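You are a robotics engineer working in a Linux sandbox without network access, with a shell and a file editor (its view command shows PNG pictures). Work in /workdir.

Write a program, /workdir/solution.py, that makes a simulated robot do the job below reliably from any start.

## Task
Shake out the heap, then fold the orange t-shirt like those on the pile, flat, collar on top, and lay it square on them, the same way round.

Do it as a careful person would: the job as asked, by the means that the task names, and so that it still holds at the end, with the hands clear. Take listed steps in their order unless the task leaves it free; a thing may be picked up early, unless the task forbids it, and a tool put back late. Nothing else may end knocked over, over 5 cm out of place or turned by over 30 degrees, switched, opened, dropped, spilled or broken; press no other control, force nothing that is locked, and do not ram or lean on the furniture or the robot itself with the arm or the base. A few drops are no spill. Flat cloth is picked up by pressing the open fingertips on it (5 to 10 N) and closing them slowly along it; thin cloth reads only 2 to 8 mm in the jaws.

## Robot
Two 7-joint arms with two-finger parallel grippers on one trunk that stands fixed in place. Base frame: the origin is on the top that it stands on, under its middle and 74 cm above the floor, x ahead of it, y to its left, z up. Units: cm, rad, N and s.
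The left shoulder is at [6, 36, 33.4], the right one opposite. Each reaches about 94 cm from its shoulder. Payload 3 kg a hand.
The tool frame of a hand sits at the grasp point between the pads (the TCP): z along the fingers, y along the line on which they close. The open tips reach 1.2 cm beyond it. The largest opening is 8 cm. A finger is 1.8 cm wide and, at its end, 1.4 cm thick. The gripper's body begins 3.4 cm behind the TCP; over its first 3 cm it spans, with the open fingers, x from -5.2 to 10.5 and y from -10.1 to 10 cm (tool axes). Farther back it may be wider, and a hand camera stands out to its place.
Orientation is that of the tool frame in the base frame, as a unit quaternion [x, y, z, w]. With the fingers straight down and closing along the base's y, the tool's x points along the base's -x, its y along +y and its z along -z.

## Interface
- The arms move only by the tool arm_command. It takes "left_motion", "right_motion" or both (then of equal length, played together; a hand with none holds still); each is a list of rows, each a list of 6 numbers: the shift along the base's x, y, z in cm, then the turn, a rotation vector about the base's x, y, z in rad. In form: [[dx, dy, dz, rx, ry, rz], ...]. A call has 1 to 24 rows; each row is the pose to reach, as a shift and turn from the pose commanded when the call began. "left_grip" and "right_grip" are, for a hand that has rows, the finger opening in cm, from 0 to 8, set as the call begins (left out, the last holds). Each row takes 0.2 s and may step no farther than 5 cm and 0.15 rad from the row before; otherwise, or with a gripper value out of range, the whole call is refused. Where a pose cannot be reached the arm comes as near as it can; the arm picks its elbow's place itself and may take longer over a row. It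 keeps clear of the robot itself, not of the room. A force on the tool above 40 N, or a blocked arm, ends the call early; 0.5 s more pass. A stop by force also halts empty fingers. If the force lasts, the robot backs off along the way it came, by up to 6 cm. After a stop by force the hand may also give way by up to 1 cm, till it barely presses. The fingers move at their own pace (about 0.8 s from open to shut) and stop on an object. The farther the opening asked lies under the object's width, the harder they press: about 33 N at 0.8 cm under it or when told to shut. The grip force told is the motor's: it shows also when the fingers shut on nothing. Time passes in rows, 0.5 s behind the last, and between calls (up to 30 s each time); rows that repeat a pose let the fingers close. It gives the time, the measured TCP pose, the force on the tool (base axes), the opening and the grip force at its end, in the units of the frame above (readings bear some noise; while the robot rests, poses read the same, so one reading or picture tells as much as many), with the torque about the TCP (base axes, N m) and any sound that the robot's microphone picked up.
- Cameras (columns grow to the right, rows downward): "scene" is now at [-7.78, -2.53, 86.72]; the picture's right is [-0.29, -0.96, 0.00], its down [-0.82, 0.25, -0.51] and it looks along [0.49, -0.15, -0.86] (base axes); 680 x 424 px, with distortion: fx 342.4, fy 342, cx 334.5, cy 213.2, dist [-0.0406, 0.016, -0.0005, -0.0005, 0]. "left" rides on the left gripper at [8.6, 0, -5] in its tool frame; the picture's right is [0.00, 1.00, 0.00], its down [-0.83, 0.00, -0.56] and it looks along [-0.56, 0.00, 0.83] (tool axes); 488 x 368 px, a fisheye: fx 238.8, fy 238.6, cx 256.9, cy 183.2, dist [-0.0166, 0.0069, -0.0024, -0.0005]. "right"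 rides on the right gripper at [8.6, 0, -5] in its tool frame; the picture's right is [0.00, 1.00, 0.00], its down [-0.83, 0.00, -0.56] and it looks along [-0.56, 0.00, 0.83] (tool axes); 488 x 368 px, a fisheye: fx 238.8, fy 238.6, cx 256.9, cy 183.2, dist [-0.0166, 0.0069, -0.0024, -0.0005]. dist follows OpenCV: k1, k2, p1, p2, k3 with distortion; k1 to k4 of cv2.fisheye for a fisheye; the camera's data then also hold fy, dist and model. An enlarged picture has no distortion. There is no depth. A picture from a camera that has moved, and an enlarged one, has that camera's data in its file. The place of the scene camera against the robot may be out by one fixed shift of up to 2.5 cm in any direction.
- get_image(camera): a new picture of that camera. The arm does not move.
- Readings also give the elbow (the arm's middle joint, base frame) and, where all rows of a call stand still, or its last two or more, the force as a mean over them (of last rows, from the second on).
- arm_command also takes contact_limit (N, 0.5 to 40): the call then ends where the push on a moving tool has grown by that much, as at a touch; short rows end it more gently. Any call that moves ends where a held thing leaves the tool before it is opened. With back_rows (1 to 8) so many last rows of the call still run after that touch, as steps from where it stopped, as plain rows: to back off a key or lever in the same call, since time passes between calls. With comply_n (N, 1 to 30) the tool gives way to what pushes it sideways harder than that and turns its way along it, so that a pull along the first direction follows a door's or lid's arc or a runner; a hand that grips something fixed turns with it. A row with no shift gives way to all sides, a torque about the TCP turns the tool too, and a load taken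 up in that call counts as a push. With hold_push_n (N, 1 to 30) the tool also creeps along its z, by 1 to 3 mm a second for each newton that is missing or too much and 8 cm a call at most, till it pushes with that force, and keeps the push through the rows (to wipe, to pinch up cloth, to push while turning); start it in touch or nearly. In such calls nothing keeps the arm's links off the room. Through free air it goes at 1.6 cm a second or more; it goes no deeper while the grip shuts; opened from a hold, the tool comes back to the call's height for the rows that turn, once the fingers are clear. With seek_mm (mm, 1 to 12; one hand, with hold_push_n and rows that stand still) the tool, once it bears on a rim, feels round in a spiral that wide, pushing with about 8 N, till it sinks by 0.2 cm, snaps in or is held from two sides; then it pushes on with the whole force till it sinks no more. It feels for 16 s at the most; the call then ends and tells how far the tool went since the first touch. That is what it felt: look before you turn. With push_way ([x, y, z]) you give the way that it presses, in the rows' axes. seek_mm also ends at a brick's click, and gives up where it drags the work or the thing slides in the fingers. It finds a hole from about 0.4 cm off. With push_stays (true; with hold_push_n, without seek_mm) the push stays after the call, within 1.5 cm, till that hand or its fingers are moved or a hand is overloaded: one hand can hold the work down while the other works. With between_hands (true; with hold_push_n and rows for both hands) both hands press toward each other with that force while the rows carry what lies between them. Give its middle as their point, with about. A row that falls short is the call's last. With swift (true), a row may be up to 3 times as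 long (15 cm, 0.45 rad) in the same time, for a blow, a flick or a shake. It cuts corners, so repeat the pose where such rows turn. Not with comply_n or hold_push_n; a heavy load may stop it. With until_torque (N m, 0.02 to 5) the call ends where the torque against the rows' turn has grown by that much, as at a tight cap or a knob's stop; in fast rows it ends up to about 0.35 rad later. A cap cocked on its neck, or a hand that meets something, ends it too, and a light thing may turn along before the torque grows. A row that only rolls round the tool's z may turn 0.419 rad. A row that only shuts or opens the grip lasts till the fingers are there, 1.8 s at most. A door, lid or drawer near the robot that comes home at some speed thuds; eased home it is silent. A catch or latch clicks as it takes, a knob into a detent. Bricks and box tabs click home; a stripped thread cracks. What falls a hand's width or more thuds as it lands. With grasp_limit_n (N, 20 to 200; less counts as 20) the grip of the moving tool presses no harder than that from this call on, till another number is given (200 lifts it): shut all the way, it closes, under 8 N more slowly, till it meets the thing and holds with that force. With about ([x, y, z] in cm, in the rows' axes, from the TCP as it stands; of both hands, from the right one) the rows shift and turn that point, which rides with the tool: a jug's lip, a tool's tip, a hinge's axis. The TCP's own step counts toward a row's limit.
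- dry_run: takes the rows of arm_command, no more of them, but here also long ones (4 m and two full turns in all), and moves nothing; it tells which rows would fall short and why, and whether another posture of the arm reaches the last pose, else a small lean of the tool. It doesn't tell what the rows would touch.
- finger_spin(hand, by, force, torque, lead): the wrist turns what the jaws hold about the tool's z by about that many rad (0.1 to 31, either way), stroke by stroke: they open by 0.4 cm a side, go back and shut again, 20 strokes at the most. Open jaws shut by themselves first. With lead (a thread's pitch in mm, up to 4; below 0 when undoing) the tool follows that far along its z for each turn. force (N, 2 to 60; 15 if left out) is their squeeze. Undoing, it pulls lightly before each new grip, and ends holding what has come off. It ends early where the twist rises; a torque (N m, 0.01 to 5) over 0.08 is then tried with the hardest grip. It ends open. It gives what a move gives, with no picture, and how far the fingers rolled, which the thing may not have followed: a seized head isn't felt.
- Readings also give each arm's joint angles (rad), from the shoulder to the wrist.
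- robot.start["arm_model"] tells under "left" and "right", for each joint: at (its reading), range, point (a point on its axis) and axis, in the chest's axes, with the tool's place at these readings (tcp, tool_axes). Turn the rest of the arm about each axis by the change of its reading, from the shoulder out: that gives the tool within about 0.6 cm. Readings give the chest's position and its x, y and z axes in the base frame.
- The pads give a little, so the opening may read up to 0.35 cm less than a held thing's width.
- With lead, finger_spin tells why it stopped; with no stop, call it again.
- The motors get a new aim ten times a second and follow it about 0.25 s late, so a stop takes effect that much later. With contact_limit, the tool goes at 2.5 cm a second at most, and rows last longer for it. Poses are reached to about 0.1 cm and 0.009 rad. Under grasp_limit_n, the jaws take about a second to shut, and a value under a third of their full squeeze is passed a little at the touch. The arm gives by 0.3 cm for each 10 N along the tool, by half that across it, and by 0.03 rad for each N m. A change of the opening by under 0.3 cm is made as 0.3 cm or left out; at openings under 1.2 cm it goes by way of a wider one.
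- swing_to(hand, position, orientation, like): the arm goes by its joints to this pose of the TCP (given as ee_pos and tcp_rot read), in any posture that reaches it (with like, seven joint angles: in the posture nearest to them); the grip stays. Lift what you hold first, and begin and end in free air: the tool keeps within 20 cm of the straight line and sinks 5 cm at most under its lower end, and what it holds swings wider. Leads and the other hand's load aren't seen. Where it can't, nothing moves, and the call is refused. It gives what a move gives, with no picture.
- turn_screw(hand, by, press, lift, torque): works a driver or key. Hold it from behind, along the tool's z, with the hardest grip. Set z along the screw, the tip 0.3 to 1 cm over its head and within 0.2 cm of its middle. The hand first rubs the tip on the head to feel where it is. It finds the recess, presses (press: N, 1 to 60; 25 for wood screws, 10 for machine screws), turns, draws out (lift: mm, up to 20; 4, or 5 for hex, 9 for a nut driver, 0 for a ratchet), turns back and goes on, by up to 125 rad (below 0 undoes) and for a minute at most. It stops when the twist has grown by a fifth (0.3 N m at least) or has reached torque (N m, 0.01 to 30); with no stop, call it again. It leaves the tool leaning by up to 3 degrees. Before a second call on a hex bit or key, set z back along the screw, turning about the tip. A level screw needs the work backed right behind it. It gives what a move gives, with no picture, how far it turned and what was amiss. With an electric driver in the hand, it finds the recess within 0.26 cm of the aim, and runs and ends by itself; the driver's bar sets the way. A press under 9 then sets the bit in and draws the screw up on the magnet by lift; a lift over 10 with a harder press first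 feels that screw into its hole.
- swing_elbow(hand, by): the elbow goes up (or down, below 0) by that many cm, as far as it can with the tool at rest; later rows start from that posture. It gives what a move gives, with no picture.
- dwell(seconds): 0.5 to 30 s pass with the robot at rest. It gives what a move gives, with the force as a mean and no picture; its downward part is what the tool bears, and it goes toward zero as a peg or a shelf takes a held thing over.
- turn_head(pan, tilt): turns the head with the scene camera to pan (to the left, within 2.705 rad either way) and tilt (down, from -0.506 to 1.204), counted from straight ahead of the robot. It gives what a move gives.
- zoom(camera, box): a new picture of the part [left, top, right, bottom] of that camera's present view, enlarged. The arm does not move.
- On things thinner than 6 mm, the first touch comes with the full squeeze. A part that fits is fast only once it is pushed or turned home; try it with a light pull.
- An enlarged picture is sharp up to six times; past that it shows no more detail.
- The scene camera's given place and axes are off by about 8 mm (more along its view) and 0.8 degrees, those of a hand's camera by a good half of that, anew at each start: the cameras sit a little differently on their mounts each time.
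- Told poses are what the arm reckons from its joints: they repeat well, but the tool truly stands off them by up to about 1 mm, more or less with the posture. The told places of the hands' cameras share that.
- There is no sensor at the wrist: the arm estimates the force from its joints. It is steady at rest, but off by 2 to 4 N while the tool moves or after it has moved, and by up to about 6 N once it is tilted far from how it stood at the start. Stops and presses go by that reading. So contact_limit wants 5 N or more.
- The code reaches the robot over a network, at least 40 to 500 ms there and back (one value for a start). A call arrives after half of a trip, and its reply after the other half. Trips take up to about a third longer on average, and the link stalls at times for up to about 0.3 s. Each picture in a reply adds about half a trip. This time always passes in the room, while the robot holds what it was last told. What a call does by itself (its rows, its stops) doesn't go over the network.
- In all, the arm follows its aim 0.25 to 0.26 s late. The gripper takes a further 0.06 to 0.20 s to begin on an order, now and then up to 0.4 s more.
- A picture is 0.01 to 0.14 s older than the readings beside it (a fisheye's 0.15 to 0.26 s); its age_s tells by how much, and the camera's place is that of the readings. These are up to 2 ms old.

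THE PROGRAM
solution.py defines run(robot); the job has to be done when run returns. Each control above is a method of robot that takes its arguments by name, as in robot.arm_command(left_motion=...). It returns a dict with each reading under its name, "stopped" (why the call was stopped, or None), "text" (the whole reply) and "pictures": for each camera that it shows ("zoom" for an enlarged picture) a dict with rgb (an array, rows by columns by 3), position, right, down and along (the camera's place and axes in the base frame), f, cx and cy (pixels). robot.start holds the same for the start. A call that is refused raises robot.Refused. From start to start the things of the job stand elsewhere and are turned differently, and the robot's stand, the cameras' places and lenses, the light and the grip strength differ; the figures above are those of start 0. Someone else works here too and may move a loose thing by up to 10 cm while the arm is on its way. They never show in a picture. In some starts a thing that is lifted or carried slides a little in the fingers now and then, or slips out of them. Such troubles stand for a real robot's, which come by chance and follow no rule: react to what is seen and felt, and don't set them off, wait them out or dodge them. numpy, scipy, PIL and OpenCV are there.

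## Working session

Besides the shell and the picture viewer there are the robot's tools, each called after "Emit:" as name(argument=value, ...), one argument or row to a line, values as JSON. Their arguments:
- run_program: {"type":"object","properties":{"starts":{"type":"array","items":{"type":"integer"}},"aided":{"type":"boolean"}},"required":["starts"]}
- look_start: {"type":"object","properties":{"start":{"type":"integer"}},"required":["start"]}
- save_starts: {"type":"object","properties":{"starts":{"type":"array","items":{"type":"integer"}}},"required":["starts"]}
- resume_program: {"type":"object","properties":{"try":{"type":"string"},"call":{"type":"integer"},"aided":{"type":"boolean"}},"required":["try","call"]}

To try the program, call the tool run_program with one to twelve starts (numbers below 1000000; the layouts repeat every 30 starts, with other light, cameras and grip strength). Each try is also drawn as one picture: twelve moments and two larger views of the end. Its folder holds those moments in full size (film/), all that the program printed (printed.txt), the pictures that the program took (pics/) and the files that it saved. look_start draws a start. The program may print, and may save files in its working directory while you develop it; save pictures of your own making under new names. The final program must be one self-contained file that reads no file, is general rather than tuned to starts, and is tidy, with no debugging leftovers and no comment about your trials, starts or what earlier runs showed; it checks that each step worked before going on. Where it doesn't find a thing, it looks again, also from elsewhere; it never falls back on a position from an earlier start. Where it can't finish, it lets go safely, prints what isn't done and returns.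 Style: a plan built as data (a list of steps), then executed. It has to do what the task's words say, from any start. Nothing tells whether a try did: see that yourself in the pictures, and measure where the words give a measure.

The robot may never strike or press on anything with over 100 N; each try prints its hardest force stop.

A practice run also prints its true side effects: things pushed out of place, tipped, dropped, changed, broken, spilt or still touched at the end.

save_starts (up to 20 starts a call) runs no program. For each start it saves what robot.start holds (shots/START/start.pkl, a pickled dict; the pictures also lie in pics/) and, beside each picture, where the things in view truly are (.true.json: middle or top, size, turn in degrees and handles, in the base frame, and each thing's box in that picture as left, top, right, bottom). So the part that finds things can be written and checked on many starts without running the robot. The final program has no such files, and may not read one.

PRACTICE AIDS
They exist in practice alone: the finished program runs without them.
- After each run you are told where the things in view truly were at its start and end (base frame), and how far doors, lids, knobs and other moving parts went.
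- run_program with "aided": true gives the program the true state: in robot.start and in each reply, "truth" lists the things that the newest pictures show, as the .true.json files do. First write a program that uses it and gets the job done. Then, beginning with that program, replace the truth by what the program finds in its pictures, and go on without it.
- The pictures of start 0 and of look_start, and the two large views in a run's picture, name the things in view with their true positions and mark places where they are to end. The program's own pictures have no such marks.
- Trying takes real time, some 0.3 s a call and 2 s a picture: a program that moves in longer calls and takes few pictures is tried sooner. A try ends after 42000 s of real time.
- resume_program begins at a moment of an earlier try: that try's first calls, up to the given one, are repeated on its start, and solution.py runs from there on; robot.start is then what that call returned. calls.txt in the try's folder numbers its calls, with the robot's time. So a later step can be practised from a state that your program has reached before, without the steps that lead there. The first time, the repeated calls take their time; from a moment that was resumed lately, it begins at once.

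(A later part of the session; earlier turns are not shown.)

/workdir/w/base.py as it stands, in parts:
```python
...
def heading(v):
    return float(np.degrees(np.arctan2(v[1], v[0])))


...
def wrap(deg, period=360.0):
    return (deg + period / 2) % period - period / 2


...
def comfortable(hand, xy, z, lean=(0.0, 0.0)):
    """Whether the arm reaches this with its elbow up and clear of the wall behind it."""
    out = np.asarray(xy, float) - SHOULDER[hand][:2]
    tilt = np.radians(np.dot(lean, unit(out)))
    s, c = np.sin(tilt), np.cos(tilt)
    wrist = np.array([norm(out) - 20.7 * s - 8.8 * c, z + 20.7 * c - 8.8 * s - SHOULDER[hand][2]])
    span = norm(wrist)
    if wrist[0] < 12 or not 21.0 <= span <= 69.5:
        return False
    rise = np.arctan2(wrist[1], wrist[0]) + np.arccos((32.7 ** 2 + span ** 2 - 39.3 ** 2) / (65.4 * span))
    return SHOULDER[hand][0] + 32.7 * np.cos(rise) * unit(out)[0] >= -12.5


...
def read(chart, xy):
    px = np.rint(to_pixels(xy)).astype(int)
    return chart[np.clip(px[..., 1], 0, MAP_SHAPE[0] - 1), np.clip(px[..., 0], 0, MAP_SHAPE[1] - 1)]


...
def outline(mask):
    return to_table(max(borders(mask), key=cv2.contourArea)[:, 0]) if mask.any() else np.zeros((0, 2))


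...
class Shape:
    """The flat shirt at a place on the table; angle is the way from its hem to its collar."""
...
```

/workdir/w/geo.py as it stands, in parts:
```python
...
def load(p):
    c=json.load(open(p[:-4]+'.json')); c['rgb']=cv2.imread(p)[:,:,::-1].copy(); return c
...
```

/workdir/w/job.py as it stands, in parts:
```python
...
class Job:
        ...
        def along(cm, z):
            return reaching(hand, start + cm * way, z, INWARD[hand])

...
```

```bash
cd /workdir/w; cat job.py
```

```text
# ---------------------------------------------------------------- grips

class Grip:
    """A pinch that lies `depth` inside the outline's point `tip`; `out` is the way out of the cloth."""

    def __init__(self, tip, out, depth=2.0, slack=0.3, opening=4.0):
        self.tip, self.out, self.depth, self.slack, self.opening = tip, unit(out), depth, slack, opening
        self.yaw = 0.0

    @property
    def xy(self):
        return self.tip - self.depth * self.out


def pinch_lean(hand, xy, yaw):
    """The lean, about the line on which the fingers close, with which the hand can pinch there."""
    for a in sorted(range(-26, 20, 2), key=abs):
        if comfortable(hand, xy, 1.5, a * direction(yaw)):
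            return a * direction(yaw)
    return None


def arms_apart(left, right):
    """How far the two arms keep from each other, seen from above, with their hands at these places."""
    t = np.linspace(0, 1, 25)[:, None]
    a = SHOULDER["left"][:2] * (1 - t) + left * t
    b = SHOULDER["right"][:2] * (1 - t) + right * t
    return norm(a[:, None] - b).min()


def as_pair(left, right, along=None):
    """The two grips with their pads along the held edge, or None if the arms can't take them so."""
    angle = -90 + wrap(heading(right.xy - left.xy) + 90)
    if abs(angle + 90) > 105 or arms_apart(left.xy, right.xy) < 13:
        return None
    yaw = angle if along is None else angle + wrap(along - angle, 180)
    pair = {}
    for hand, grip, turn in (("left", left, 0), ("right", right, 180)):
        pair[hand] = Grip(grip.tip, grip.out, grip.depth, grip.slack, grip.opening)
        pair[hand].yaw = yaw + turn
        if pinch_lean(hand, grip.xy, yaw + turn) is None:
            return None
    return pair


class Pile:
    """The top of the pile: middle, height, size, and the way from its collar to its fold."""

    def __init__(self, cams):
        region = (GRID[..., 1] > 8) & (GRID[..., 0] > 12) & (GRID[..., 0] < 56)
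        patch = grow(View(cams[:1], region, 4.0).mask, -2.5)
        if patch.sum() < 60 * RES ** 2:
            raise Trouble("the pile is not in sight")
        heights = np.arange(1.0, 16.0, 0.25)
        spots = GRID[patch][None]

        def detail(cam, z):
            blue = sample(cam, np.dstack([spots, np.full(spots.shape[:2], z)]))[0][0, :, 2].astype(float)
            return (blue - blue.mean()) / (blue.std() + 1e-9)

        self.z = heights[np.argmax([(detail(cams[0], z) * detail(cams[1], z)).mean() for z in heights])]
        self.view = view = View(cams, region, self.z - 0.5)
        corners = cv2.boxPoints(cv2.minAreaRect(view.outline.astype(np.float32))).astype(float)
        self.middle = corners.mean(0)
        short, long = sorted((corners[1] - corners[0], corners[2] - corners[1]), key=norm)
        self.width, self.length, self.way = norm(short), norm(long), unit(long)
        marks = GRID[white_print(view.rgb, view.mask)]
        toward_fold = marks.mean(0) - self.middle if len(marks) else np.array([1.0, 0.0])
        if self.way @ toward_fold < 0:
            self.way = -self.way
        self.corners = corners
        log("pile", self.middle.round(1), self.z, "%.1f x %.1f way %.0f print %.1f" % (self.width, self.length, heading(self.way), self.way @ toward_fold))
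        show("pile", view.rgb, view.mask, [], [corners])


# ---------------------------------------------------------------- the job

SURVEY = {"left": pose((35, 2), 42, -90), "right": pose((36, -30), 42, 90)}
ASIDE = {"left": pose((42, 30), 30, -90), "right": pose((42, -55), 30, 90)}
HALF_WIDTH = 8.8


class Job:
    def __init__(self, robot):
        self.robot, self.rig = robot, Rig(robot)
        self.holding = set()
        self.laid = None
        self.face_down = None
        self.held_line = None
        self.stalls = 0
        self.best = 0
        code = int(abs(robot.start["left_ee_pos"][0]) * 100)
        self.bite = (1.3, 2.4)[code % 2]
        self.hem_fold = (8.3, 7.2)[code // 2 % 2]
        log("variant", self.bite, self.hem_fold)

    # ---- small moves

    def go(self, *legs, **options):
        stopped = self.rig.move(*legs, **options)
        self.check_hold()
        if stopped:
            raise Trouble(stopped)

    def check_hold(self):
        lost = {h for h in self.holding if self.rig.width(h) < 0.08}
        self.holding -= lost
        if lost:
            raise Trouble("the cloth slipped from the fingers")

    def let_go(self, hands, sweep=(0.0, 0.0), opening=4.0):
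        """Opens the fingers, then draws them off along `sweep` and up."""
        rig = self.rig
        self.holding -= set(hands)
        rig.still(hands, 1, grip=opening)
        swept = {h: rig.at[h] + np.r_[sweep, 0.3, 0, 0, 0] for h in hands}
        return [swept, {h: reaching(h, p[:2], p[2] + 9, p[3]) for h, p in swept.items()}]

    def recover(self):
        """Puts down over the table whatever is still held, and frees the hands."""
        rig = self.rig
        if self.holding:
            hand = sorted(self.holding)[0]
            other = OTHER[hand]
            if other in self.holding:
                self.holding.discard(other)
            rig.move({hand: reaching(hand, rig.at[hand][:2], 48, rig.at[hand][3]),
                      other: reaching(other, rig.at[other][:2], 40, rig.at[other][3])}, grip={other: 5})
            rig.move({hand: reaching(hand, (42, -24 if hand == "left" else -2), 48, INWARD[hand]), other: ASIDE[other]},
                     {hand: reaching(hand, (38, -2 if hand == "left" else -24), 6, INWARD[hand])})
            self.holding.clear()
        rig.still(HANDS, 1, grip=5)
        rig.move({h: reaching(h, rig.at[h][:2], max(rig.at[h][2], 16), rig.at[h][3]) for h in HANDS})
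        self.laid = self.held_line = None

    def to_survey(self, *before):
        rig = self.rig
        stopped = rig.move(*before, SURVEY)
        for h in HANDS:
            if h in self.posture and (stopped or abs(rig.state[h + "_joint angles"][2] - self.posture[h][2]) > 0.6):
                log("SWING", h)
                try:
                    rig.state = self.robot.swing_to(hand=h, position=SURVEY[h][:3].tolist(), like=self.posture[h],
                                                    orientation=attitude(SURVEY[h]).as_quat().tolist())
                except self.robot.Refused as why:
                    log(why)
                rig.at[h] = SURVEY[h].copy()
                rig.settle(h)

    def survey(self, *before):
        self.to_survey(*before)
        self.view = View([self.rig.picture(h) for h in HANDS], self.region)
        if self.view.area < 60:
            raise Trouble("the shirt is not in sight")
        return self.view

    def pinch(self, grips, others=None, thick=0.0):
        """Looks closely at each grip's place, presses the open fingers on it and shuts them."""
        rig = self.rig
        todo = dict(grips)
        for attempt in range(3):
            lean = {h: pinch_lean(h, g.xy, g.yaw) for h, g in todo.items()}
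            if any(v is None for v in lean.values()):
                raise Trouble("a grip is out of reach")
            hover = {h: reaching(h, g.xy, 14, g.yaw, lean[h]) for h, g in todo.items()}
            self.go({**(others or {}), **hover}, grip={h: g.opening for h, g in todo.items()})
            others = None
            for h, g in todo.items():
                close = View([rig.picture(h)], self.region, 0.4 + thick)
                tip = close.extreme(g.tip, g.out, g.slack, 3.5)
                show("close", close.rgb, close.mask, [g.tip] + ([] if tip is None else [tip]))
                if tip is None:
                    raise Trouble("the cloth is no longer where it was")
                g.tip = tip
                while g.xy[0] > self.far - 2.2 or g.xy[1] < self.side + 2.2:
                    g.depth += 0.25
                    if g.depth > 8:
                        raise Trouble("a grip lies off the table")
                closing = direction(g.yaw + 90)
                if abs(closing @ g.out) > 0.5:
                    lean[h] = lean[h] - 2.5 * np.sign(closing @ g.out) * closing
            self.go(*({h: pose(g.xy, z + thick, g.yaw, lean[h]) for h, g in todo.items()} for z in (5, 2.6, 1.8)))
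            rig.still(todo, 3 + int(2 * thick), hold_push_n=7)
            rig.still(todo, 1, grip=0, hold_push_n=7)
            self.holding |= {h for h in todo if rig.width(h) > 0.1}
            log("PINCH", attempt, {h: (g.xy.round(1).tolist(), g.depth, rig.width(h)) for h, g in todo.items()})
            todo = {h: g for h, g in todo.items() if h not in self.holding}
            if not todo:
                return
            for g in todo.values():
                g.depth += 1.0
                g.opening = max(g.opening, 5.0)
        raise Trouble("the fingers did not catch the cloth")

    # ---- finding things

    def find_pile(self, *before):
        cams = []
        for x in (37, 48):
            self.go(*before, {"left": pose((x, 25), 40, -90, (0, 20))})
            cams.append(self.rig.picture("left"))
            before = ()
        self.pile = Pile(cams)

    def look_around(self):
        self.posture = {}
        self.to_survey()
        self.posture = {h: list(self.rig.state[h + "_joint angles"]) for h in HANDS}
        self.robot.turn_head(pan=-0.1, tilt=0.85)
        self.scene = self.rig.picture("scene")
        self.far, self.side = table_edges(self.rig.picture("right"))
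        self.find_pile()
        self.left_end = float(np.clip(self.pile.corners[:, 1].min() - 7, 8, 14))
        table = (GRID[..., 0] < self.far + 0.3) & (GRID[..., 0] > 10) & (GRID[..., 1] > self.side + 0.3)
        self.region = table & (GRID[..., 1] < 24) & ~grow(paint(self.pile.corners), 3.0)
        log("table %.1f %.1f left_end %.1f" % (self.far, self.side, self.left_end))

    # ---- shaking out

    def single_grip(self, view, hands, score):
        """The best of the outline's tips that one of these hands can pinch, the pads along the tip."""
        tips = view.corners() + [(p, view.around(p)[1], 0.0) for p in view.outline[::12]]
        for point, out, sharp in sorted(tips, key=lambda tip: -score(*tip)):
            grip = Grip(point, out, 1.9)
            for hand in hands:
                grip.yaw = INWARD[hand] + wrap(heading(out) - INWARD[hand], 180)
                on_table = point[0] < self.far - 1 and point[1] > self.side + 1
                if on_table and pinch_lean(hand, grip.xy, grip.yaw) is not None:
                    return hand, grip
        raise Trouble("no tip of the cloth is in reach")

    def hang_and_trail(self, hand, shake):
        """Hangs the shirt from one hand and trails its lowest tip on the table for the other hand."""
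        rig, other = self.rig, OTHER[hand]
        way = np.array([0.0, 1.0 if hand == "left" else -1.0])
        start = np.array([43.0, -29.0 if hand == "left" else 10.0])

        def along(cm, z):
            return reaching(hand, start + cm * way, z, INWARD[hand])

        self.holding.discard(other)
        self.go({hand: rig.shifted(hand, (0, 0, 10)), other: rig.shifted(other, np.r_[-8 * way, 5])},
                {hand: along(0, 56), other: ASIDE[other]}, grip={other: 4})
        if shake:
            self.go(*({hand: along(0, z)} for z in (42, 56, 42, 56)), step=14.5, swift=True)
        self.go({hand: along(0, 49)}, {hand: along(27, 37)},
                {hand: along(49, 17), other: pose(start + 2 * way, 26, INWARD[other])})
        view = View([rig.picture(other)], self.region)
        if view.area < 20:
            raise Trouble("the trailing end is not in sight")
        _, grip = self.single_grip(view, [other], lambda p, out, sharp: -p @ way + 5 * sharp)
        show("trail", view.rgb, view.mask, [grip.xy])
        self.pinch({other: grip})
        return norm(rig.tcp(hand) - rig.tcp(other))

    def shake_out(self, view=None, hangs=2):
        view = view or self.survey()
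        hand, grip = self.single_grip(view, ("right", "left"), lambda p, out, sharp: norm(p - view.centre) + 5 * sharp)
        show("heap", view.rgb, view.mask, [grip.xy])
        self.pinch({hand: grip}, {OTHER[hand]: ASIDE[OTHER[hand]]})
        for k in range(hangs):
            self.hang_and_trail(hand, shake=k == 0)
            hand = OTHER[hand]
        self.lift(turned=False)
        self.lay_flat()

    # ---- holding with both hands

    def between(self, middle, z, angle=-90.0, span=None):
        half = direction(angle) * (span or self.span) / 2
        return {"left": reaching("left", middle - half, z, angle + self.twist["left"]),
                "right": reaching("right", middle + half, z, angle + self.twist["right"])}

    def lift(self, turned=True):
        """Raises the shirt between the hands till it hangs free, and draws its upper edge taut."""
        rig = self.rig
        left, right = rig.tcp("left"), rig.tcp("right")
        angle = -90 + wrap(heading(right - left) + 90)
        self.span = norm(right - left)
        self.twist = {h: rig.at[h][3] - angle if turned else INWARD[h] + 90 for h in HANDS}
        start, middle = (left + right)[:2] / 2, np.array([44.0, -13.0])
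        legs = [self.between(start + (middle - start) * t, 14 + 32 * t, angle + (-90 - angle) * t,
                             None if t else norm((right - left)[:2])) for t in (0, 0.33, 0.67, 1)]
        self.go(*legs)
        rig.move(self.between(middle, 46, span=min(self.span + 24, 62)), step=1.0, contact_limit=6)
        self.check_hold()
        self.span = norm(rig.tcp("right") - rig.tcp("left")) - 1.2
        self.middle = middle
        log("TAUT %.1f" % self.span)

    def print_area(self, pts):
        rgb, seen = sample(self.rig.closeup(self.scene, pts[::20, ::20]), pts)
        cloth = largest(grow(grow(orange(rgb) & seen, 0.75), -0.75))
        show("face", rgb, cloth)
        return white_print(rgb, cloth).sum() / RES ** 2

    def hanging_print(self):
        z, y = np.meshgrid(np.arange(48, 2, -1 / RES), np.arange(32, -32, -1 / RES), indexing="ij")
        return self.print_area(np.dstack([np.full(z.shape, self.middle[0]), self.middle[1] + y, z]))

    def over_the_edge(self, ends):
        """The legs that lower the shirt beyond the table's far edge, ready to be drawn in to `ends`."""
        middle = (ends["left"] + ends["right"]) / 2
        angle = -90 + wrap(heading(ends["right"] - ends["left"]) + 90)
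        beyond = np.array([self.far + 5 + abs(ends["right"][0] - ends["left"][0]) / 2, middle[1]])
        return [self.between(np.array([self.far + 7, middle[1]]), 38), self.between(beyond, 7, angle)], angle

    def lay_flat(self):
        """Flaps the hanging shirt, then draws it over the far edge onto the table."""
        self.hanging_print()
        self.go(*(self.between(self.middle + (dx, 0), 46) for dx in (0, 9, -5, 9, -5, 9, 0)), step=14.5, swift=True)
        self.hanging_print()
        y = max(-14 - self.span / 2, self.side + 4)
        right = np.array([6 + np.sqrt(max(24.5 ** 2 - (y + 36) ** 2, 14 ** 2)), y])
        ends = {"right": right, "left": right - self.span * direction(-79)}
        legs, angle = self.over_the_edge(ends)
        middle = (ends["left"] + ends["right"]) / 2
        self.go(*legs, self.between(middle + (9, 0), 5, angle), self.between(middle, 10, angle), self.between(middle, 2.8, angle))
        self.held_line, self.laid = (ends["left"], ends["right"]), None
        self.survey(*self.let_go(HANDS))

    # ---- folding

    def fold_over(self, flaps, inward, tilt, lands):
        """The legs that turn flaps over; each is {hand: (place of the fold, cloth from there to the fingers)}."""
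        legs = []
        for turn in (45, 90, 130, 180):
            leg = {}
            for h, (fold, rope) in flaps.items():
                reach = -rope * np.cos(np.radians(turn)) - (1.1 if turn == 180 else 0.8 if turn > 90 else 0)
                z = max(lands[h] * min(turn / 90, 1), 1.4 + 0.85 * rope * np.sin(np.radians(turn)))
                leg[h] = reaching(h, fold + reach * inward, z, self.rig.at[h][3], -inward * tilt * turn / 180)
            legs.append(leg)
        return legs

    def lay_by_side(self, hem_hand, reach):
        """Draws the shirt, held by a hem corner and a sleeve, onto the table and folds that side over."""
        sleeve_hand = OTHER[hem_hand]
        hanging = self.hanging_print()
        if hem_hand == "right":
            shape, near = Shape((self.far - 21.7, self.left_end - 19.8), 103.0), -1
        else:
            shape, near = Shape((self.far - 23.3, self.left_end - 21.0), -90.0), 1
        across = reach[sleeve_hand] - reach[hem_hand]
        v = {hem_hand: 1.8, sleeve_hand: 1.8 + np.sqrt(max(self.span ** 2 - across ** 2, 100.0))}
        ends = {h: shape.place((near * reach[h], v[h])) for h in HANDS}
        inward = -near * shape.axes[0]
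        legs, angle = self.over_the_edge(ends)
        legs.append(self.between((ends["left"] + ends["right"]) / 2 + 14 * inward, 5, angle))
        height = {hem_hand: 4.5, sleeve_hand: 15.0}
        gain = {hem_hand: 0.8, sleeve_hand: 6.5}
        legs.append({h: reaching(h, ends[h] + gain[h] * inward, height[h], angle + self.twist[h]) for h in HANDS})
        self.go(*legs)
        laid = self.print_area(np.dstack([GRID, np.full(MAP_SHAPE, 1.0)])[50:210, 170:430])
        self.face_down = hanging > laid
        log("FACE hanging %.1f laid %.1f" % (hanging, laid))
        line = {hem_hand: self.hem_fold, sleeve_hand: HALF_WIDTH}
        flaps = {h: (shape.place((near * line[h], v[h])), reach[h] - line[h]) for h in HANDS}
        self.go(*self.fold_over(flaps, inward, 20, {hem_hand: 2.9, sleeve_hand: 3.2})[1:], step=3.0)
        self.laid, self.near, self.held_line = shape, near, None
        self.survey(*self.let_go(HANDS, 3.5 * inward))

    def side_grips(self, view, shape, side):
        """The grips at the hem corner and the sleeve of one side, where these lie open."""
        mirror = np.array([side, 1.0])
        grips = []
        for spot, out, depth, radius in ((HEM, (1, -1), None, 6.0), (SLEEVE, (1, 0.1), self.bite + 1.2, 6.0)):
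            out = unit(out * mirror) @ shape.axes
            tip = view.extreme(shape.place(spot * mirror), out, 0.3, radius)
            if tip is None:
                return None
            if depth is None:
                step = np.array([self.bite * side, -1.7]) @ shape.axes
                grips.append(Grip(tip, step, norm(step)))
            else:
                grips.append(Grip(tip, out, depth))
        return grips

    def plan_by_shape(self, view, shape):
        """The best pair of grips on a shirt that lies mostly open, and the hand that takes the hem."""
        neck = shape.covered(view, [(-9, 32), (9, 32), (9, 39), (-9, 39)])
        face_down = self.face_down if self.laid else white_print(view.rgb, view.mask).sum() < 4 * RES ** 2
        options = []
        sides = {side: self.side_grips(view, shape, side) for side in (1, -1)}
        for side, grips in sides.items():
            if not grips or (self.laid and side == self.near):
                continue
            flaw = norm(grips[0].tip - shape.place(HEM * (side, 1))) + norm(grips[1].tip - shape.place(SLEEVE * (side, 1)))
            for hem_hand, order in (("left", grips), ("right", grips[::-1])):
                pair = as_pair(*order, along=shape.angle)
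                if pair:
                    keeps_face = cross(pair["right"].xy - pair["left"].xy, shape.middle - pair["left"].xy) > 0
                    options.append((10 + 8 * (keeps_face == face_down) - flaw, pair, hem_hand))
        hems = [view.extreme(shape.place(HEM * (s, 1)), unit((s, -1)) @ shape.axes, 0.3, 5.0) for s in (1, -1)]
        if all(tip is not None for tip in hems):
            grips = [Grip(tip, unit((s, -1)) @ shape.axes, 2.6) for tip, s in zip(hems, (1, -1))]
            for order in (grips, grips[::-1]):
                pair = as_pair(*order)
                if pair:
                    options.append((0, pair, None))
        log("options", [(round(float(o[0]), 1), o[2]) for o in options], "neck %.2f face_down %s" % (neck, face_down))
        return max(options, key=lambda o: o[0])[1:] if options else (None, None)

    def plan_by_tips(self, view):
        """Two neighbouring tips of the outline, one of them far from the edge that was held last."""
        tips = [tip for tip in view.corners() if tip[0][0] < self.far + 0.5]
        options = []
        for a in tips:
            for b in tips:
                span = norm(a[0] - b[0])
                pair = as_pair(Grip(a[0], a[1], 2.2), Grip(b[0], b[1], 2.2)) if 18 < span < 44 else None
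                if pair:
                    beside = cross(unit(b[0] - a[0]), view.points[::16] - a[0])
                    cut_off = min((beside > 1).mean(), (beside < -1).mean())
                    fresh = 0.0
                    if self.held_line:
                        way = unit(self.held_line[1] - self.held_line[0])
                        fresh = max(abs(cross(way, tip[0] - self.held_line[0])) for tip in (a, b))
                    options.append((a[2] + b[2] - 4 * cut_off + fresh / 10 - abs(span - 29) / 15, pair))
        return max(options, key=lambda o: o[0])[1] if options else None

    def side_is_folded(self, view, shape):
        if not (self.laid and self.face_down):
            return False
        near = self.near
        band = shape.covered(view, [(-6.5, 1), (6.5, 1), (6.5, 38), (-6.5, 38)])
        own = shape.own(view.points) * (near, 1)
        edge = [own[abs(own[:, 1] - v) < 2, 0].max(initial=0) for v in (3, 10, 18, 26, 34)]
        log("folded? band %.2f edge" % band, np.round(edge, 1))
        return band > 0.93 and max(edge[1:]) < 13 and bool(self.side_grips(view, shape, -near))

    def spread(self):
        for _ in range(9):
            try:
                view = self.view or self.survey()
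                shape = fit_shape(view, self.laid)
                share, matched = view.area / AREA, shape.matched(view)
                log("ROUND t=%.0f area %.2f matched %.0f spilt %.0f" % (self.rig.state["t"], share, matched, shape.spilt(view)))
                show("survey", view.rgb, view.mask, [c[0] for c in view.corners()], [shape.place(PATTERN)])
                if self.side_is_folded(view, shape):
                    self.shape = shape
                    return
                if wall() > LIMIT:
                    break
                self.view = None
                self.stalls = 0 if share > self.best + 0.06 or share > 0.62 else self.stalls + 1
                self.best = share
                pair = hem_hand = None
                if share > 0.5 and matched > 58 and self.stalls < 2:
                    pair, hem_hand = self.plan_by_shape(view, shape)
                if not pair and share > 0.28 and self.stalls < 2:
                    pair = self.plan_by_tips(view)
                if not pair:
                    self.stalls = self.best = 0
                    self.shake_out(view, 1)
                    continue
                show("pair", view.rgb, view.mask, [g.xy for g in pair.values()])
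                self.pinch(pair)
                self.lift()
                if hem_hand and 22 < self.span < 35:
                    reach = {h: abs(shape.own(g.xy)[0]) - g.opening / 2 for h, g in pair.items()}
                    reach = {h: np.clip(u, 10, 12.5) if h == hem_hand else np.clip(u, 15, 21) for h, u in reach.items()}
                    self.lay_by_side(hem_hand, reach)
                else:
                    self.lay_flat()
            except Trouble as trouble:
                log("TROUBLE", trouble)
                self.recover()
                self.view = None
        raise Trouble("the shirt would not lie open")

    def fold_far_side(self):
        view, shape, far = self.view, self.shape, -self.near
        hem, sleeve = self.side_grips(view, shape, far)
        hem_hand = "left" if hem.tip[1] > sleeve.tip[1] else "right"
        pair = as_pair(*((hem, sleeve) if hem_hand == "left" else (sleeve, hem)), along=shape.angle)
        if not pair:
            raise Trouble("the far side is out of reach")
        own = shape.own(view.points) * (self.near, 1)
        near_edge = np.median([own[abs(own[:, 1] - v) < 2, 0].max() for v in (12, 20, 28, 34)])
        self.pinch(pair)
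        inward, flaps = -far * shape.axes[0], {}
        for h, g in pair.items():
            line = (self.hem_fold if h == hem_hand else HALF_WIDTH) - 0.5 * np.clip(near_edge - HALF_WIDTH, -2, 2)
            rope = abs(shape.own(g.xy)[0]) - g.opening / 2 - line
            flaps[h] = (g.xy + rope * inward, rope)
        log("FAR near_edge %.1f" % near_edge, flaps)
        self.go(*self.fold_over(flaps, inward, 12, {hem_hand: 3.0, OTHER[hem_hand]: 4.2}), step=3.0)
        self.survey(*self.let_go(HANDS, 3.5 * inward))
        self.measure("strip", shape.axes[1])

    def measure(self, name, way):
        """The folded shirt as a box whose second axis points nearest to `way`."""
        view = self.view
        angle = cv2.minAreaRect(view.outline.astype(np.float32))[2]
        box = Shape((0, 0), heading(way) + wrap(angle - heading(way), 90))
        own = box.own(view.points)
        low, high = np.percentile(own, [0.3, 99.7], axis=0)
        self.box, self.size = Shape(box.place((low + high) / 2), box.angle), high - low
        log("MEASURE", name, self.box.middle.round(1), "%.0f" % box.angle, self.size.round(1), "fill %.2f" % (view.area / self.size.prod()))
        show(name, view.rgb, view.mask, [], [box.place([low, (low[0], high[1]), high, (high[0], low[1])])])
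        self.rig.closeup(self.scene, np.dstack([GRID, np.zeros(MAP_SHAPE)])[50:210:20, 170:430:20])

    def fold_in_half(self):
        box, (width, length) = self.box, self.size
        up = box.axes[1]
        outward = box.axes[0] * np.sign(box.axes[0][0])
        hem = box.middle - up * length / 2
        pair = {}
        for hand, side, yaw in (("left", 1, -180), ("right", -1, 0)):
            pair[hand] = Grip(hem + side * 6.7 * outward, -up, self.bite, slack=3.0)
            pair[hand].yaw = yaw + heading(outward)
        self.pinch(pair, thick=0.4)
        flaps = {}
        for h, g in pair.items():
            bite = g.depth + g.opening / 2
            rope = (length - 3.0) / 2 + 0.55 - bite
            flaps[h] = (g.xy + rope * up, rope)
        self.go(*self.fold_over(flaps, up, 20, {h: 5.0 for h in HANDS}), step=3.5)
        self.survey(*self.let_go(HANDS, 3.5 * up))
        self.measure("packet", up)

    def lay_on_pile(self):
        rig, box, length = self.rig, self.box, self.size[1]
        self.find_pile({"right": ASIDE["right"]})
        pile, up = self.pile, box.axes[1]
        grip = Grip(box.middle - up * length / 2, -up, self.bite + 0.3, slack=3.0, opening=5.0)
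        turn = wrap(heading(pile.way) - box.angle)
        yaw = heading(pile.way) - 90
        grip.yaw = yaw - turn
        self.pinch({"left": grip}, thick=1.0)
        rope = length - grip.depth - grip.opening / 2

        def over(s, z, lean):
            xy = pile.middle + s * pile.way
            return {"left": reaching("left", (max(xy[0], 19.0), xy[1]), pile.z + z, yaw, -lean * pile.way)}

        end = rope - pile.length / 2
        self.go({"left": pose(grip.xy + 4 * up, 10, grip.yaw)}, {"left": pose(grip.xy + 8 * up, rope + 12, grip.yaw)},
                over(-9, rope + 5, 30), step=3.5)
        rig.picture("scene")
        self.go(over(-9, rope + 1.5, 35), over(-2, rope - 5, 35), over(end - 1, 5.5, 30), over(end, 3.4, 25), step=2.5)
        legs = self.let_go(["left"], 3.0 * pile.way, 5.0)
        self.find_pile(*legs)
        self.go({"left": pose((45, 8), 40, -90)})
        rig.closeup(self.scene, np.array([[*(pile.middle + d), 4] for d in ((22, 22), (-22, -22), (22, -22), (-22, 22))]))


LIMIT = 4500


def run(robot):
    job = Job(robot)
    try:
        job.look_around()
        job.view = None
        try:
            job.shake_out()
        except Trouble as trouble:
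            log("TROUBLE", trouble)
            job.recover()
            job.view = None
        for step in (job.spread, job.fold_far_side, job.fold_in_half, job.lay_on_pile):
            log("STEP", step.__name__)
            step()
    except Trouble as trouble:
        log("END", trouble)
        print(trouble)
    except Exception:
        log(traceback.format_exc())
        print(traceback.format_exc()[-200:])
    print("wall %.0f" % wall())
```

```bash
cd /workdir/w; python3 - <<'E'
import re
b=open('base.py').read()
b=b.replace("not 21.0 <= span <= 69.5","not 21.8 <= span <= 69.5")
open('base.py','w').write(b)
j=open('job.py').read()
j=j.replace("""        self.laid = None
        self.face_down = None""","""        self.view = None
        self.laid = None
        self.face_down = None""",1)
j=j.replace("""        angle = cv2.minAreaRect(view.outline.astype(np.float32))[2]
        box = Shape((0, 0), heading(way) + wrap(angle - heading(way), 90))
        own = box.own(view.points)
        low, high = np.percentile(own, [0.3, 99.7], axis=0)
""","""        along = np.roll(view.outline, 12, 0) - view.outline
        angle = np.degrees(np.angle(np.exp(4j * np.arctan2(along[:, 1], along[:, 0])).sum())) / 4
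        box = Shape((0, 0), heading(way) + wrap(angle - heading(way), 90))
        own = box.own(view.points)
        low, high = np.percentile(own, [2, 98], axis=0)
        low, high = low - (high - low) / 48, high + (high - low) / 48
""")
open('job.py','w').write(j)
E
cat fake.py; cat mock1.py; for c in 0 1 2 3 4 5; do python3 mock1.py $c 2>&1 | tail -4; done
```

```text
# test harness: scripted cloth drawn into the hand cameras' pictures; the arms move 9 cm higher than told
import inspect
class Fake:
    def __init__(s, robot, up=9.0, case=None):
        s.r, s.up, s.Refused = robot, up, robot.Refused
        s.w = {h: 8.0 for h in HANDS}
        s.start = s.fix(robot.start)
        s.case = int(abs(robot.start["left_ee_pos"][0]) * 100) % 6 if case is None else case
        log("CASE", s.case)
        s.polys = [np.array([(31, -26), (35, -5), (48, -13), (48, -26)], float)]
        s.sides = 0
    def fix(s, st):
        st = dict(st)
        for h in HANDS:
            p = list(st[h + "_ee_pos"]); p[2] -= s.up; st[h + "_ee_pos"] = p; st[h + "_width"] = s.w[h]
        return st
    def turn_head(s, **k): return s.r.turn_head(**k)
    def zoom(s, **k): return s.r.zoom(**k)
    def swing_to(s, **k):
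        k["position"][2] += s.up
        return s.fix(s.r.swing_to(**k))
    def arm_command(s, **k):
        k.pop("hold_push_n", None)
        for h in HANDS:
            if h + "_grip" in k: s.w[h] = max(0.4, k[h + "_grip"])
        if k.pop("contact_limit", None):
            j = s.job; want = 49 if j.held_line is None and not j.laid and not s.polys[0].shape[0] > 8 else j.span + 1.5
            n = int(np.clip((want - j.span) / 2, 1, 12))
            for h in HANDS: k[h + "_motion"] = k[h + "_motion"][:n]
        up0 = s.up
        return s.fix(s.r.arm_command(**k))
    def get_image(s, camera):
        r = s.r.get_image(camera=camera)
        if camera == "scene": return r
        cam = dict(r["pictures"][camera]); cam["position"] = np.array(cam["position"]) - (0, 0, s.up)
        names = [f.function for f in inspect.stack()]
        j = s.job
        if "pinch" not in names and "find_pile" not in names:
            if "hang_and_trail" in names:
                h = sorted(j.holding)[0]; p = j.rig.tcp(h)[:2]; g = -1 if h == "left" else 1
                s.polys = [p + np.array([(-6, 5 * g), (-7, 28 * g), (1, 36 * g), (7, 29 * g), (6, 5 * g)])]
            elif "lay_flat" in names:
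                L, R = j.held_line; c = s.case
                a, b = [(HEM * (-1, 1), SLEEVE), (SLEEVE * (-1, 1), HEM), (SLEEVE, SLEEVE * (-1, 1)), (HEM * (-1, 1), HEM), (HEM * (-1, 1), SLEEVE), (SLEEVE * (-1, 1), HEM)][c]
                ang = heading(R - L) - heading(b - a) + 90
                sh = Shape((0, 0), ang); sh.middle = (L + R) / 2 - sh.place((a + b) / 2)
                P = sh.place(PATTERN); n = unit([-(R - L)[1], (R - L)[0]]); d = (P - L) @ n
                dense = np.vstack([np.linspace(P[i - 1], P[i], 20) for i in range(len(P))]); d = (dense - L) @ n
                s.polys = [dense - np.minimum(d + 2, 0)[:, None] * n]
            elif "lay_by_side" in names:
                P = PATTERN.copy(); P[:, 0] = np.minimum(P[:, 0] * j.near, 8.8) * j.near
                s.polys = [j.laid.place(P)]; s.sh = j.laid
                s.sides += 1; j.face_down = s.case < 4 or s.sides > 1
            elif "fold_far_side" in names:
                s.sh = Shape(s.sh.middle + (2, 0), s.sh.angle)
                s.polys = [s.sh.place([(-9, 0), (9, 0), (9, 41), (-9, 41)])]
            elif "fold_in_half" in names:
                s.polys = [s.sh.place([(-9, 18), (9, 18), (9, 39), (-9, 39)])]
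        im = np.full(MAP_SHAPE + (3,), (190, 170, 140), np.uint8)
        im[(GRID[..., 0] < 55.3) & (GRID[..., 1] > -42.6)] = (120, 130, 135)
        pile = Shape([(28, 26), (40, 38), (28, 38), (40, 26), (34, 32), (30, 30)][s.case], [25, -25, -20, 20, 0, 10][s.case])
        im[paint(pile.place([(-9, 10), (9, 10), (9, 32), (-9, 32)]))] = (210, 100, 40)
        im[paint(pile.place([(-5, 24), (5, 24), (5, 27), (-5, 27)]))] = (230, 220, 210)
        for P in s.polys: im[paint(P)] = (210, 100, 40)
        U, V = np.meshgrid(np.arange(488), np.arange(368)); a = (U - cam["cx"]) / cam["f"]; b = (V - cam["cy"]) / cam["fy"]
        td = np.hypot(a, b) + 1e-9; t = td * (1 + 0.012 * td ** 2)
        D = (np.sin(t) * a / td)[..., None] * cam["right"] + (np.sin(t) * b / td)[..., None] * cam["down"] + np.cos(t)[..., None] * cam["along"]
        z = 5.0 if "find_pile" in names else 0.4
        k = (z - cam["position"][2]) / np.minimum(D[..., 2], -0.05)
        px = to_pixels(cam["position"][:2] + k[..., None] * D[..., :2]).astype(np.float32)
        cam["rgb"] = cv2.remap(im, px[..., 0], px[..., 1], cv2.INTER_LINEAR, borderValue=(100, 100, 100))
        return {"pictures": {camera: cam}}
_run, _Job = run, Job
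def run(robot, up=9.0, case=None):
    global Job
    if up:
        r = Rig(robot)
        r.move({"left": pose((45, 10), 20, -90), "right": pose((38, -38), 20, 90)})
        r.move({"left": pose((45, 8), 3, -90), "right": pose((38, -38), 3, 90)}, {"left": pose((45, 8), 1.8, -90), "right": pose((38, -38), 1.8, 90)}, grip={"left": 4, "right": 4})
        r.still(HANDS, 3, hold_push_n=7); r.still(HANDS, 1, grip=0, hold_push_n=7)
        r.move({"left": pose((45, 10), 25, -90), "right": pose((38, -38), 25, 90)})
        class S: pass
        w = S(); w.start = r.state; w.Refused = robot.Refused
        for n in ("turn_head", "zoom", "swing_to", "arm_command", "get_image"): setattr(w, n, getattr(robot, n))
        case = int(abs(robot.start["left_ee_pos"][0]) * 100) % 6
        robot = w
    f = Fake(robot, up, case)
    class Job(_Job):
        def __init__(s, robot):
            _Job.__init__(s, robot); f.job = s
    _run(f)
import sys,pickle,numpy as np,os
from scipy.spatial.transform import Rotation as Rot
sys.path.insert(0,'/workdir/w')
import kin
class R:
    class Refused(Exception):pass
    def __init__(s,i):
        s.start=pickle.load(open(f'/workdir/shots/{i}/start.pkl','rb')); s.s=dict(s.start); s.q={h:np.array(s.s[h+'_joint angles']) for h in('left','right')}
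    def get_image(s,camera):
        c=dict(s.start['pictures'][camera])
        if camera!='scene':
            Q=Rot.from_quat(s.s[camera+'_tcp_rot'])
            c['position']=np.array(s.s[camera+'_ee_pos'])+Q.apply([8.6,0,-5]); c['right']=Q.apply([0,1,0]); c['down']=Q.apply([-.83,0,-.5578]); c['along']=Q.apply([-.5578,0,.83])
        return {'pictures':{camera:c}}
    def zoom(s,**k): return {'pictures':{'zoom':s.start['pictures']['scene']}}
    def turn_head(s,**k): return s.s
    def swing_to(s,**k): s.q[k['hand']]=np.array(k['like']); s.s=dict(s.s); s.s[k['hand']+'_joint angles']=k['like']; return s.s
    def arm_command(s,**k):
        s.s=dict(s.s); bad={}
        for h in('left','right'):
            if h+'_motion' in k:
                m=np.array(k[h+'_motion']); d=np.diff(np.vstack([np.zeros(6),m]),axis=0); f=3 if k.get('swift') else 1
                assert len(m)<=24 and np.linalg.norm(d[:,:3],axis=1).max()<=5*f and np.linalg.norm(d[:,3:],axis=1).max()<=.15*f
                for row in m:
                    p=np.array(s.s[h+'_ee_pos'])+row[:3]; Q=Rot.from_rotvec(row[3:])*Rot.from_quat(s.s[h+'_tcp_rot'])
                    q=s.q[h].copy(); q[0]+=q[2]*.3; q[2]*=.7
                    s.q[h],e=kin.ik(h,p,Q,q); el=kin.fk(h,s.q[h],True)[2][3]
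                    if e>.3 or el[0]<-14: bad[h]=(p.round(1).tolist(),round(e,1),round(el[0]))
                s.s[h+'_ee_pos']=p.round(2).tolist(); s.s[h+'_tcp_rot']=Q.as_quat().tolist(); n=len(m); s.s[h+'_elbow']=el; s.s[h+'_joint angles']=s.q[h]
        s.s['t']+=n*.2+.8; s.s['stopped']=None
        if bad: print('  bad t=%.1f'%s.s['t'],bad)
        return s.s
os.makedirs('/tmp/mk',exist_ok=True); os.chdir('/tmp/mk'); os.system('rm -f *.png')
exec(''.join(open('/workdir/w/'+f+'.py').read() for f in('dbg','base','job','fake')))
run(R(0),0,int(sys.argv[1]))
print('\n'.join(l[:170] for l in _LOG if not l.startswith('  ') and not l.startswith('PINCH')))
MEASURE packet [36.1 -4.5] 103 [18.2 21.3] fill 1.00
STEP lay_on_pile
pile [27.9 25.9] 5.0 18.4 x 22.6 way 25 print 4.5
pile [27.9 25.9] 5.0 18.4 x 22.6 way 25 print 4.5
MEASURE packet [36.1  1.5] 103 [18.2 21.3] fill 1.00
STEP lay_on_pile
pile [39.9 38.1] 5.0 18.5 x 22.5 way -25 print 4.5
pile [39.9 38.1] 5.0 18.5 x 22.5 way -25 print 4.5
MEASURE packet [ 36.2 -14.5] -90 [18.2 21.4] fill 1.00
STEP lay_on_pile
pile [27.9 38.1] 5.0 18.7 x 22.7 way -20 print 4.5
pile [27.9 38.1] 5.0 18.7 x 22.7 way -20 print 4.5
MEASURE packet [36.1 -4.5] 103 [18.2 21.3] fill 1.00
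STEP lay_on_pile
pile [39.9 25.9] 5.0 18.7 x 22.5 way 20 print 4.5
pile [39.9 25.9] 5.0 18.7 x 22.5 way 20 print 4.5
MEASURE packet [36.1  1.5] 103 [18.2 21.3] fill 1.00
STEP lay_on_pile
pile [33.9 32. ] 5.0 18.5 x 22.2 way 0 print 4.6
pile [33.9 32. ] 5.0 18.5 x 22.2 way 0 print 4.6
MEASURE packet [36.1 -0.7] 103 [18.2 21.3] fill 1.00
STEP lay_on_pile
pile [29.9 30. ] 5.0 18.7 x 22.6 way 10 print 4.5
pile [29.9 30. ] 5.0 18.7 x 22.6 way 10 print 4.5
```

```bash
cd /workdir/w; cat dbg.py base.py job.py fake.py > ../solution.py; python3 - <<'E'
import pickle
for i in range(30):
    s=pickle.load(open(f'/workdir/shots/{i}/start.pkl','rb'))
    c=int(abs(s['left_ee_pos'][0])*100)
    print(i,c%6,c%4,end=' | ')
E
```

```text
0 5 1 | 1 0 0 | 2 0 2 | 3 1 3 | 4 3 1 | 5 0 2 | 6 2 2 | 7 5 3 | 8 5 3 | 9 4 0 | 10 5 3 | 11 5 3 | 12 5 3 | 13 4 0 | 14 2 2 | 15 3 3 | 16 1 3 | 17 5 3 | 18 3 3 | 19 5 1 | 20 3 1 | 21 4 0 | 22 0 2 | 23 4 2 | 24 5 1 | 25 5 1 | 26 4 2 | 27 5 3 | 28 4 0 | 29 0 2 | 
```

Emit:
run_program(
  starts=[1,3,6,4,9,0],
  aided=true,
)

```text
start 1: the program ran to its end; ended at 166 s after 99 calls; force stops 1, the hardest at 40 N; side effects: none; picture: runs/009_start1/film.png
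truly, at the start (base frame, cm): orange t-shirt middle [40.8, -19.8, 2.8], its own corners (two of the hem, then the upper outer ends) [[46.9, -22.1, 0.2], [44.7, -13.1, 0.2], [41.9, -10.2, 0.1], [44.5, -28.3, 0.1]], the middle of its top edge [31.0, -16.9, 0.2], 20% lying open
truly, at the end (base frame, cm): orange t-shirt middle [40.8, -19.8, 2.8], its own corners (two of the hem, then the upper outer ends) [[46.9, -22.1, 0.2], [44.7, -13.1, 0.2], [41.9, -10.2, 0.1], [44.5, -28.3, 0.1]], the middle of its top edge [31.0, -16.9, 0.2], 20% lying open; folded orange t-shirt middle [39.0, 30.2, 3.9], turned 90.0 degrees; folded orange t-shirt middle [38.0, 29.9, 1.8], turned 88.0 degrees; shirt board middle [38.5, 29.7, 0.4], turned 89.0 degrees
a hand fell short of its pose
wall 413

start 3: the program ran to its end; ended at 224 s after 124 calls; force stops 0; side effects: none; picture: runs/009_start3/film.png
truly, at the start (base frame, cm): orange t-shirt middle [40.3, -18.3, 2.8], its own corners (two of the hem, then the upper outer ends) [[42.3, -12.1, 0.2], [33.5, -14.7, 0.2], [30.7, -17.6, 0.1], [48.6, -14.2, 0.1]], the middle of its top edge [37.8, -28.2, 0.2], 20% lying open
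truly, at the end (base frame, cm): orange t-shirt middle [40.3, -18.3, 2.8], its own corners (two of the hem, then the upper outer ends) [[42.3, -12.1, 0.2], [33.5, -14.7, 0.2], [30.7, -17.6, 0.1], [48.6, -14.2, 0.1]], the middle of its top edge [37.8, -28.2, 0.2], 20% lying open
wall 506

start 6: the program ran to its end; ended at 168 s after 95 calls; force stops 0; side effects: none; picture: runs/009_start6/film.png
truly, at the start (base frame, cm): orange t-shirt middle [41.5, -19.4, 2.7], its own corners (two of the hem, then the upper outer ends) [[42.5, -19.0, 0.1], [36.6, -18.4, 0.1], [32.6, -17.9, 0.2], [50.6, -20.4, 0.1]], the middle of its top edge [33.4, -12.3, 0.3], 24% lying open
truly, at the end (base frame, cm): orange t-shirt middle [41.5, -19.4, 2.7], its own corners (two of the hem, then the upper outer ends) [[42.5, -19.0, 0.1], [36.6, -18.4, 0.1], [32.6, -17.9, 0.2], [50.6, -20.4, 0.1]], the middle of its top edge [33.4, -12.3, 0.3], 24% lying open; folded orange t-shirt middle [30.9, 28.3, 3.9], turned 109.0 degrees; folded orange t-shirt middle [30.1, 27.3, 1.8], turned 107.0 degrees; shirt board middle [30.6, 27.7, 0.4], turned 108.0 degrees
a hand fell short of its pose
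wall 420

start 4: the program ran to its end; ended at 210 s after 123 calls; force stops 1, the hardest at 69 N; side effects: none; picture: runs/009_start4/film.png
truly, at the start (base frame, cm): orange t-shirt middle [38.8, -19.0, 2.8], its own corners (two of the hem, then the upper outer ends) [[32.3, -17.9, 0.2], [36.2, -26.3, 0.2], [39.4, -28.6, 0.1], [33.5, -11.3, 0.1]], the middle of its top edge [48.9, -20.0, 0.2], 20% lying open
truly, at the end (base frame, cm): orange t-shirt middle [38.8, -19.0, 2.8], its own corners (two of the hem, then the upper outer ends) [[32.3, -17.9, 0.2], [36.2, -26.3, 0.2], [39.4, -28.6, 0.1], [33.5, -11.3, 0.1]], the middle of its top edge [48.9, -20.0, 0.2], 20% lying open
wall 498

start 9: the program ran to its end; ended at 172 s after 92 calls; force stops 1, the hardest at 40 N; side effects: none; picture: runs/009_start9/film.png
truly, at the start (base frame, cm): orange t-shirt middle [40.5, -17.8, 2.7], its own corners (two of the hem, then the upper outer ends) [[40.5, -16.7, 0.1], [37.8, -21.9, 0.1], [35.8, -25.4, 0.2], [45.0, -9.8, 0.1]], the middle of its top edge [30.9, -22.4, 0.3], 25% lying open
truly, at the end (base frame, cm): orange t-shirt middle [40.5, -17.8, 2.7], its own corners (two of the hem, then the upper outer ends) [[40.5, -16.7, 0.1], [37.8, -21.9, 0.1], [35.8, -25.4, 0.2], [45.0, -9.8, 0.1]], the middle of its top edge [30.9, -22.4, 0.3], 25% lying open
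stopped in row 10 (left hand): the arm was blocked (arm near the other arm); the commanded pose is now the measured one
wall 413

start 0: the program ran to its end; ended at 187 s after 123 calls; force stops 0; side effects: none; picture: runs/009_start0/film.png
truly, at the start (base frame, cm): orange t-shirt middle [39.4, -17.6, 2.7], its own corners (two of the hem, then the upper outer ends) [[38.8, -16.8, 0.1], [39.7, -22.6, 0.1], [40.3, -26.6, 0.2], [38.2, -8.5, 0.1]], the middle of its top edge [34.6, -27.2, 0.3], 24% lying open
truly, at the end (base frame, cm): orange t-shirt middle [39.4, -17.6, 2.7], its own corners (two of the hem, then the upper outer ends) [[38.8, -16.8, 0.1], [39.7, -22.6, 0.1], [40.3, -26.6, 0.2], [38.2, -8.5, 0.1]], the middle of its top edge [34.6, -27.2, 0.3], 24% lying open
wall 455
```

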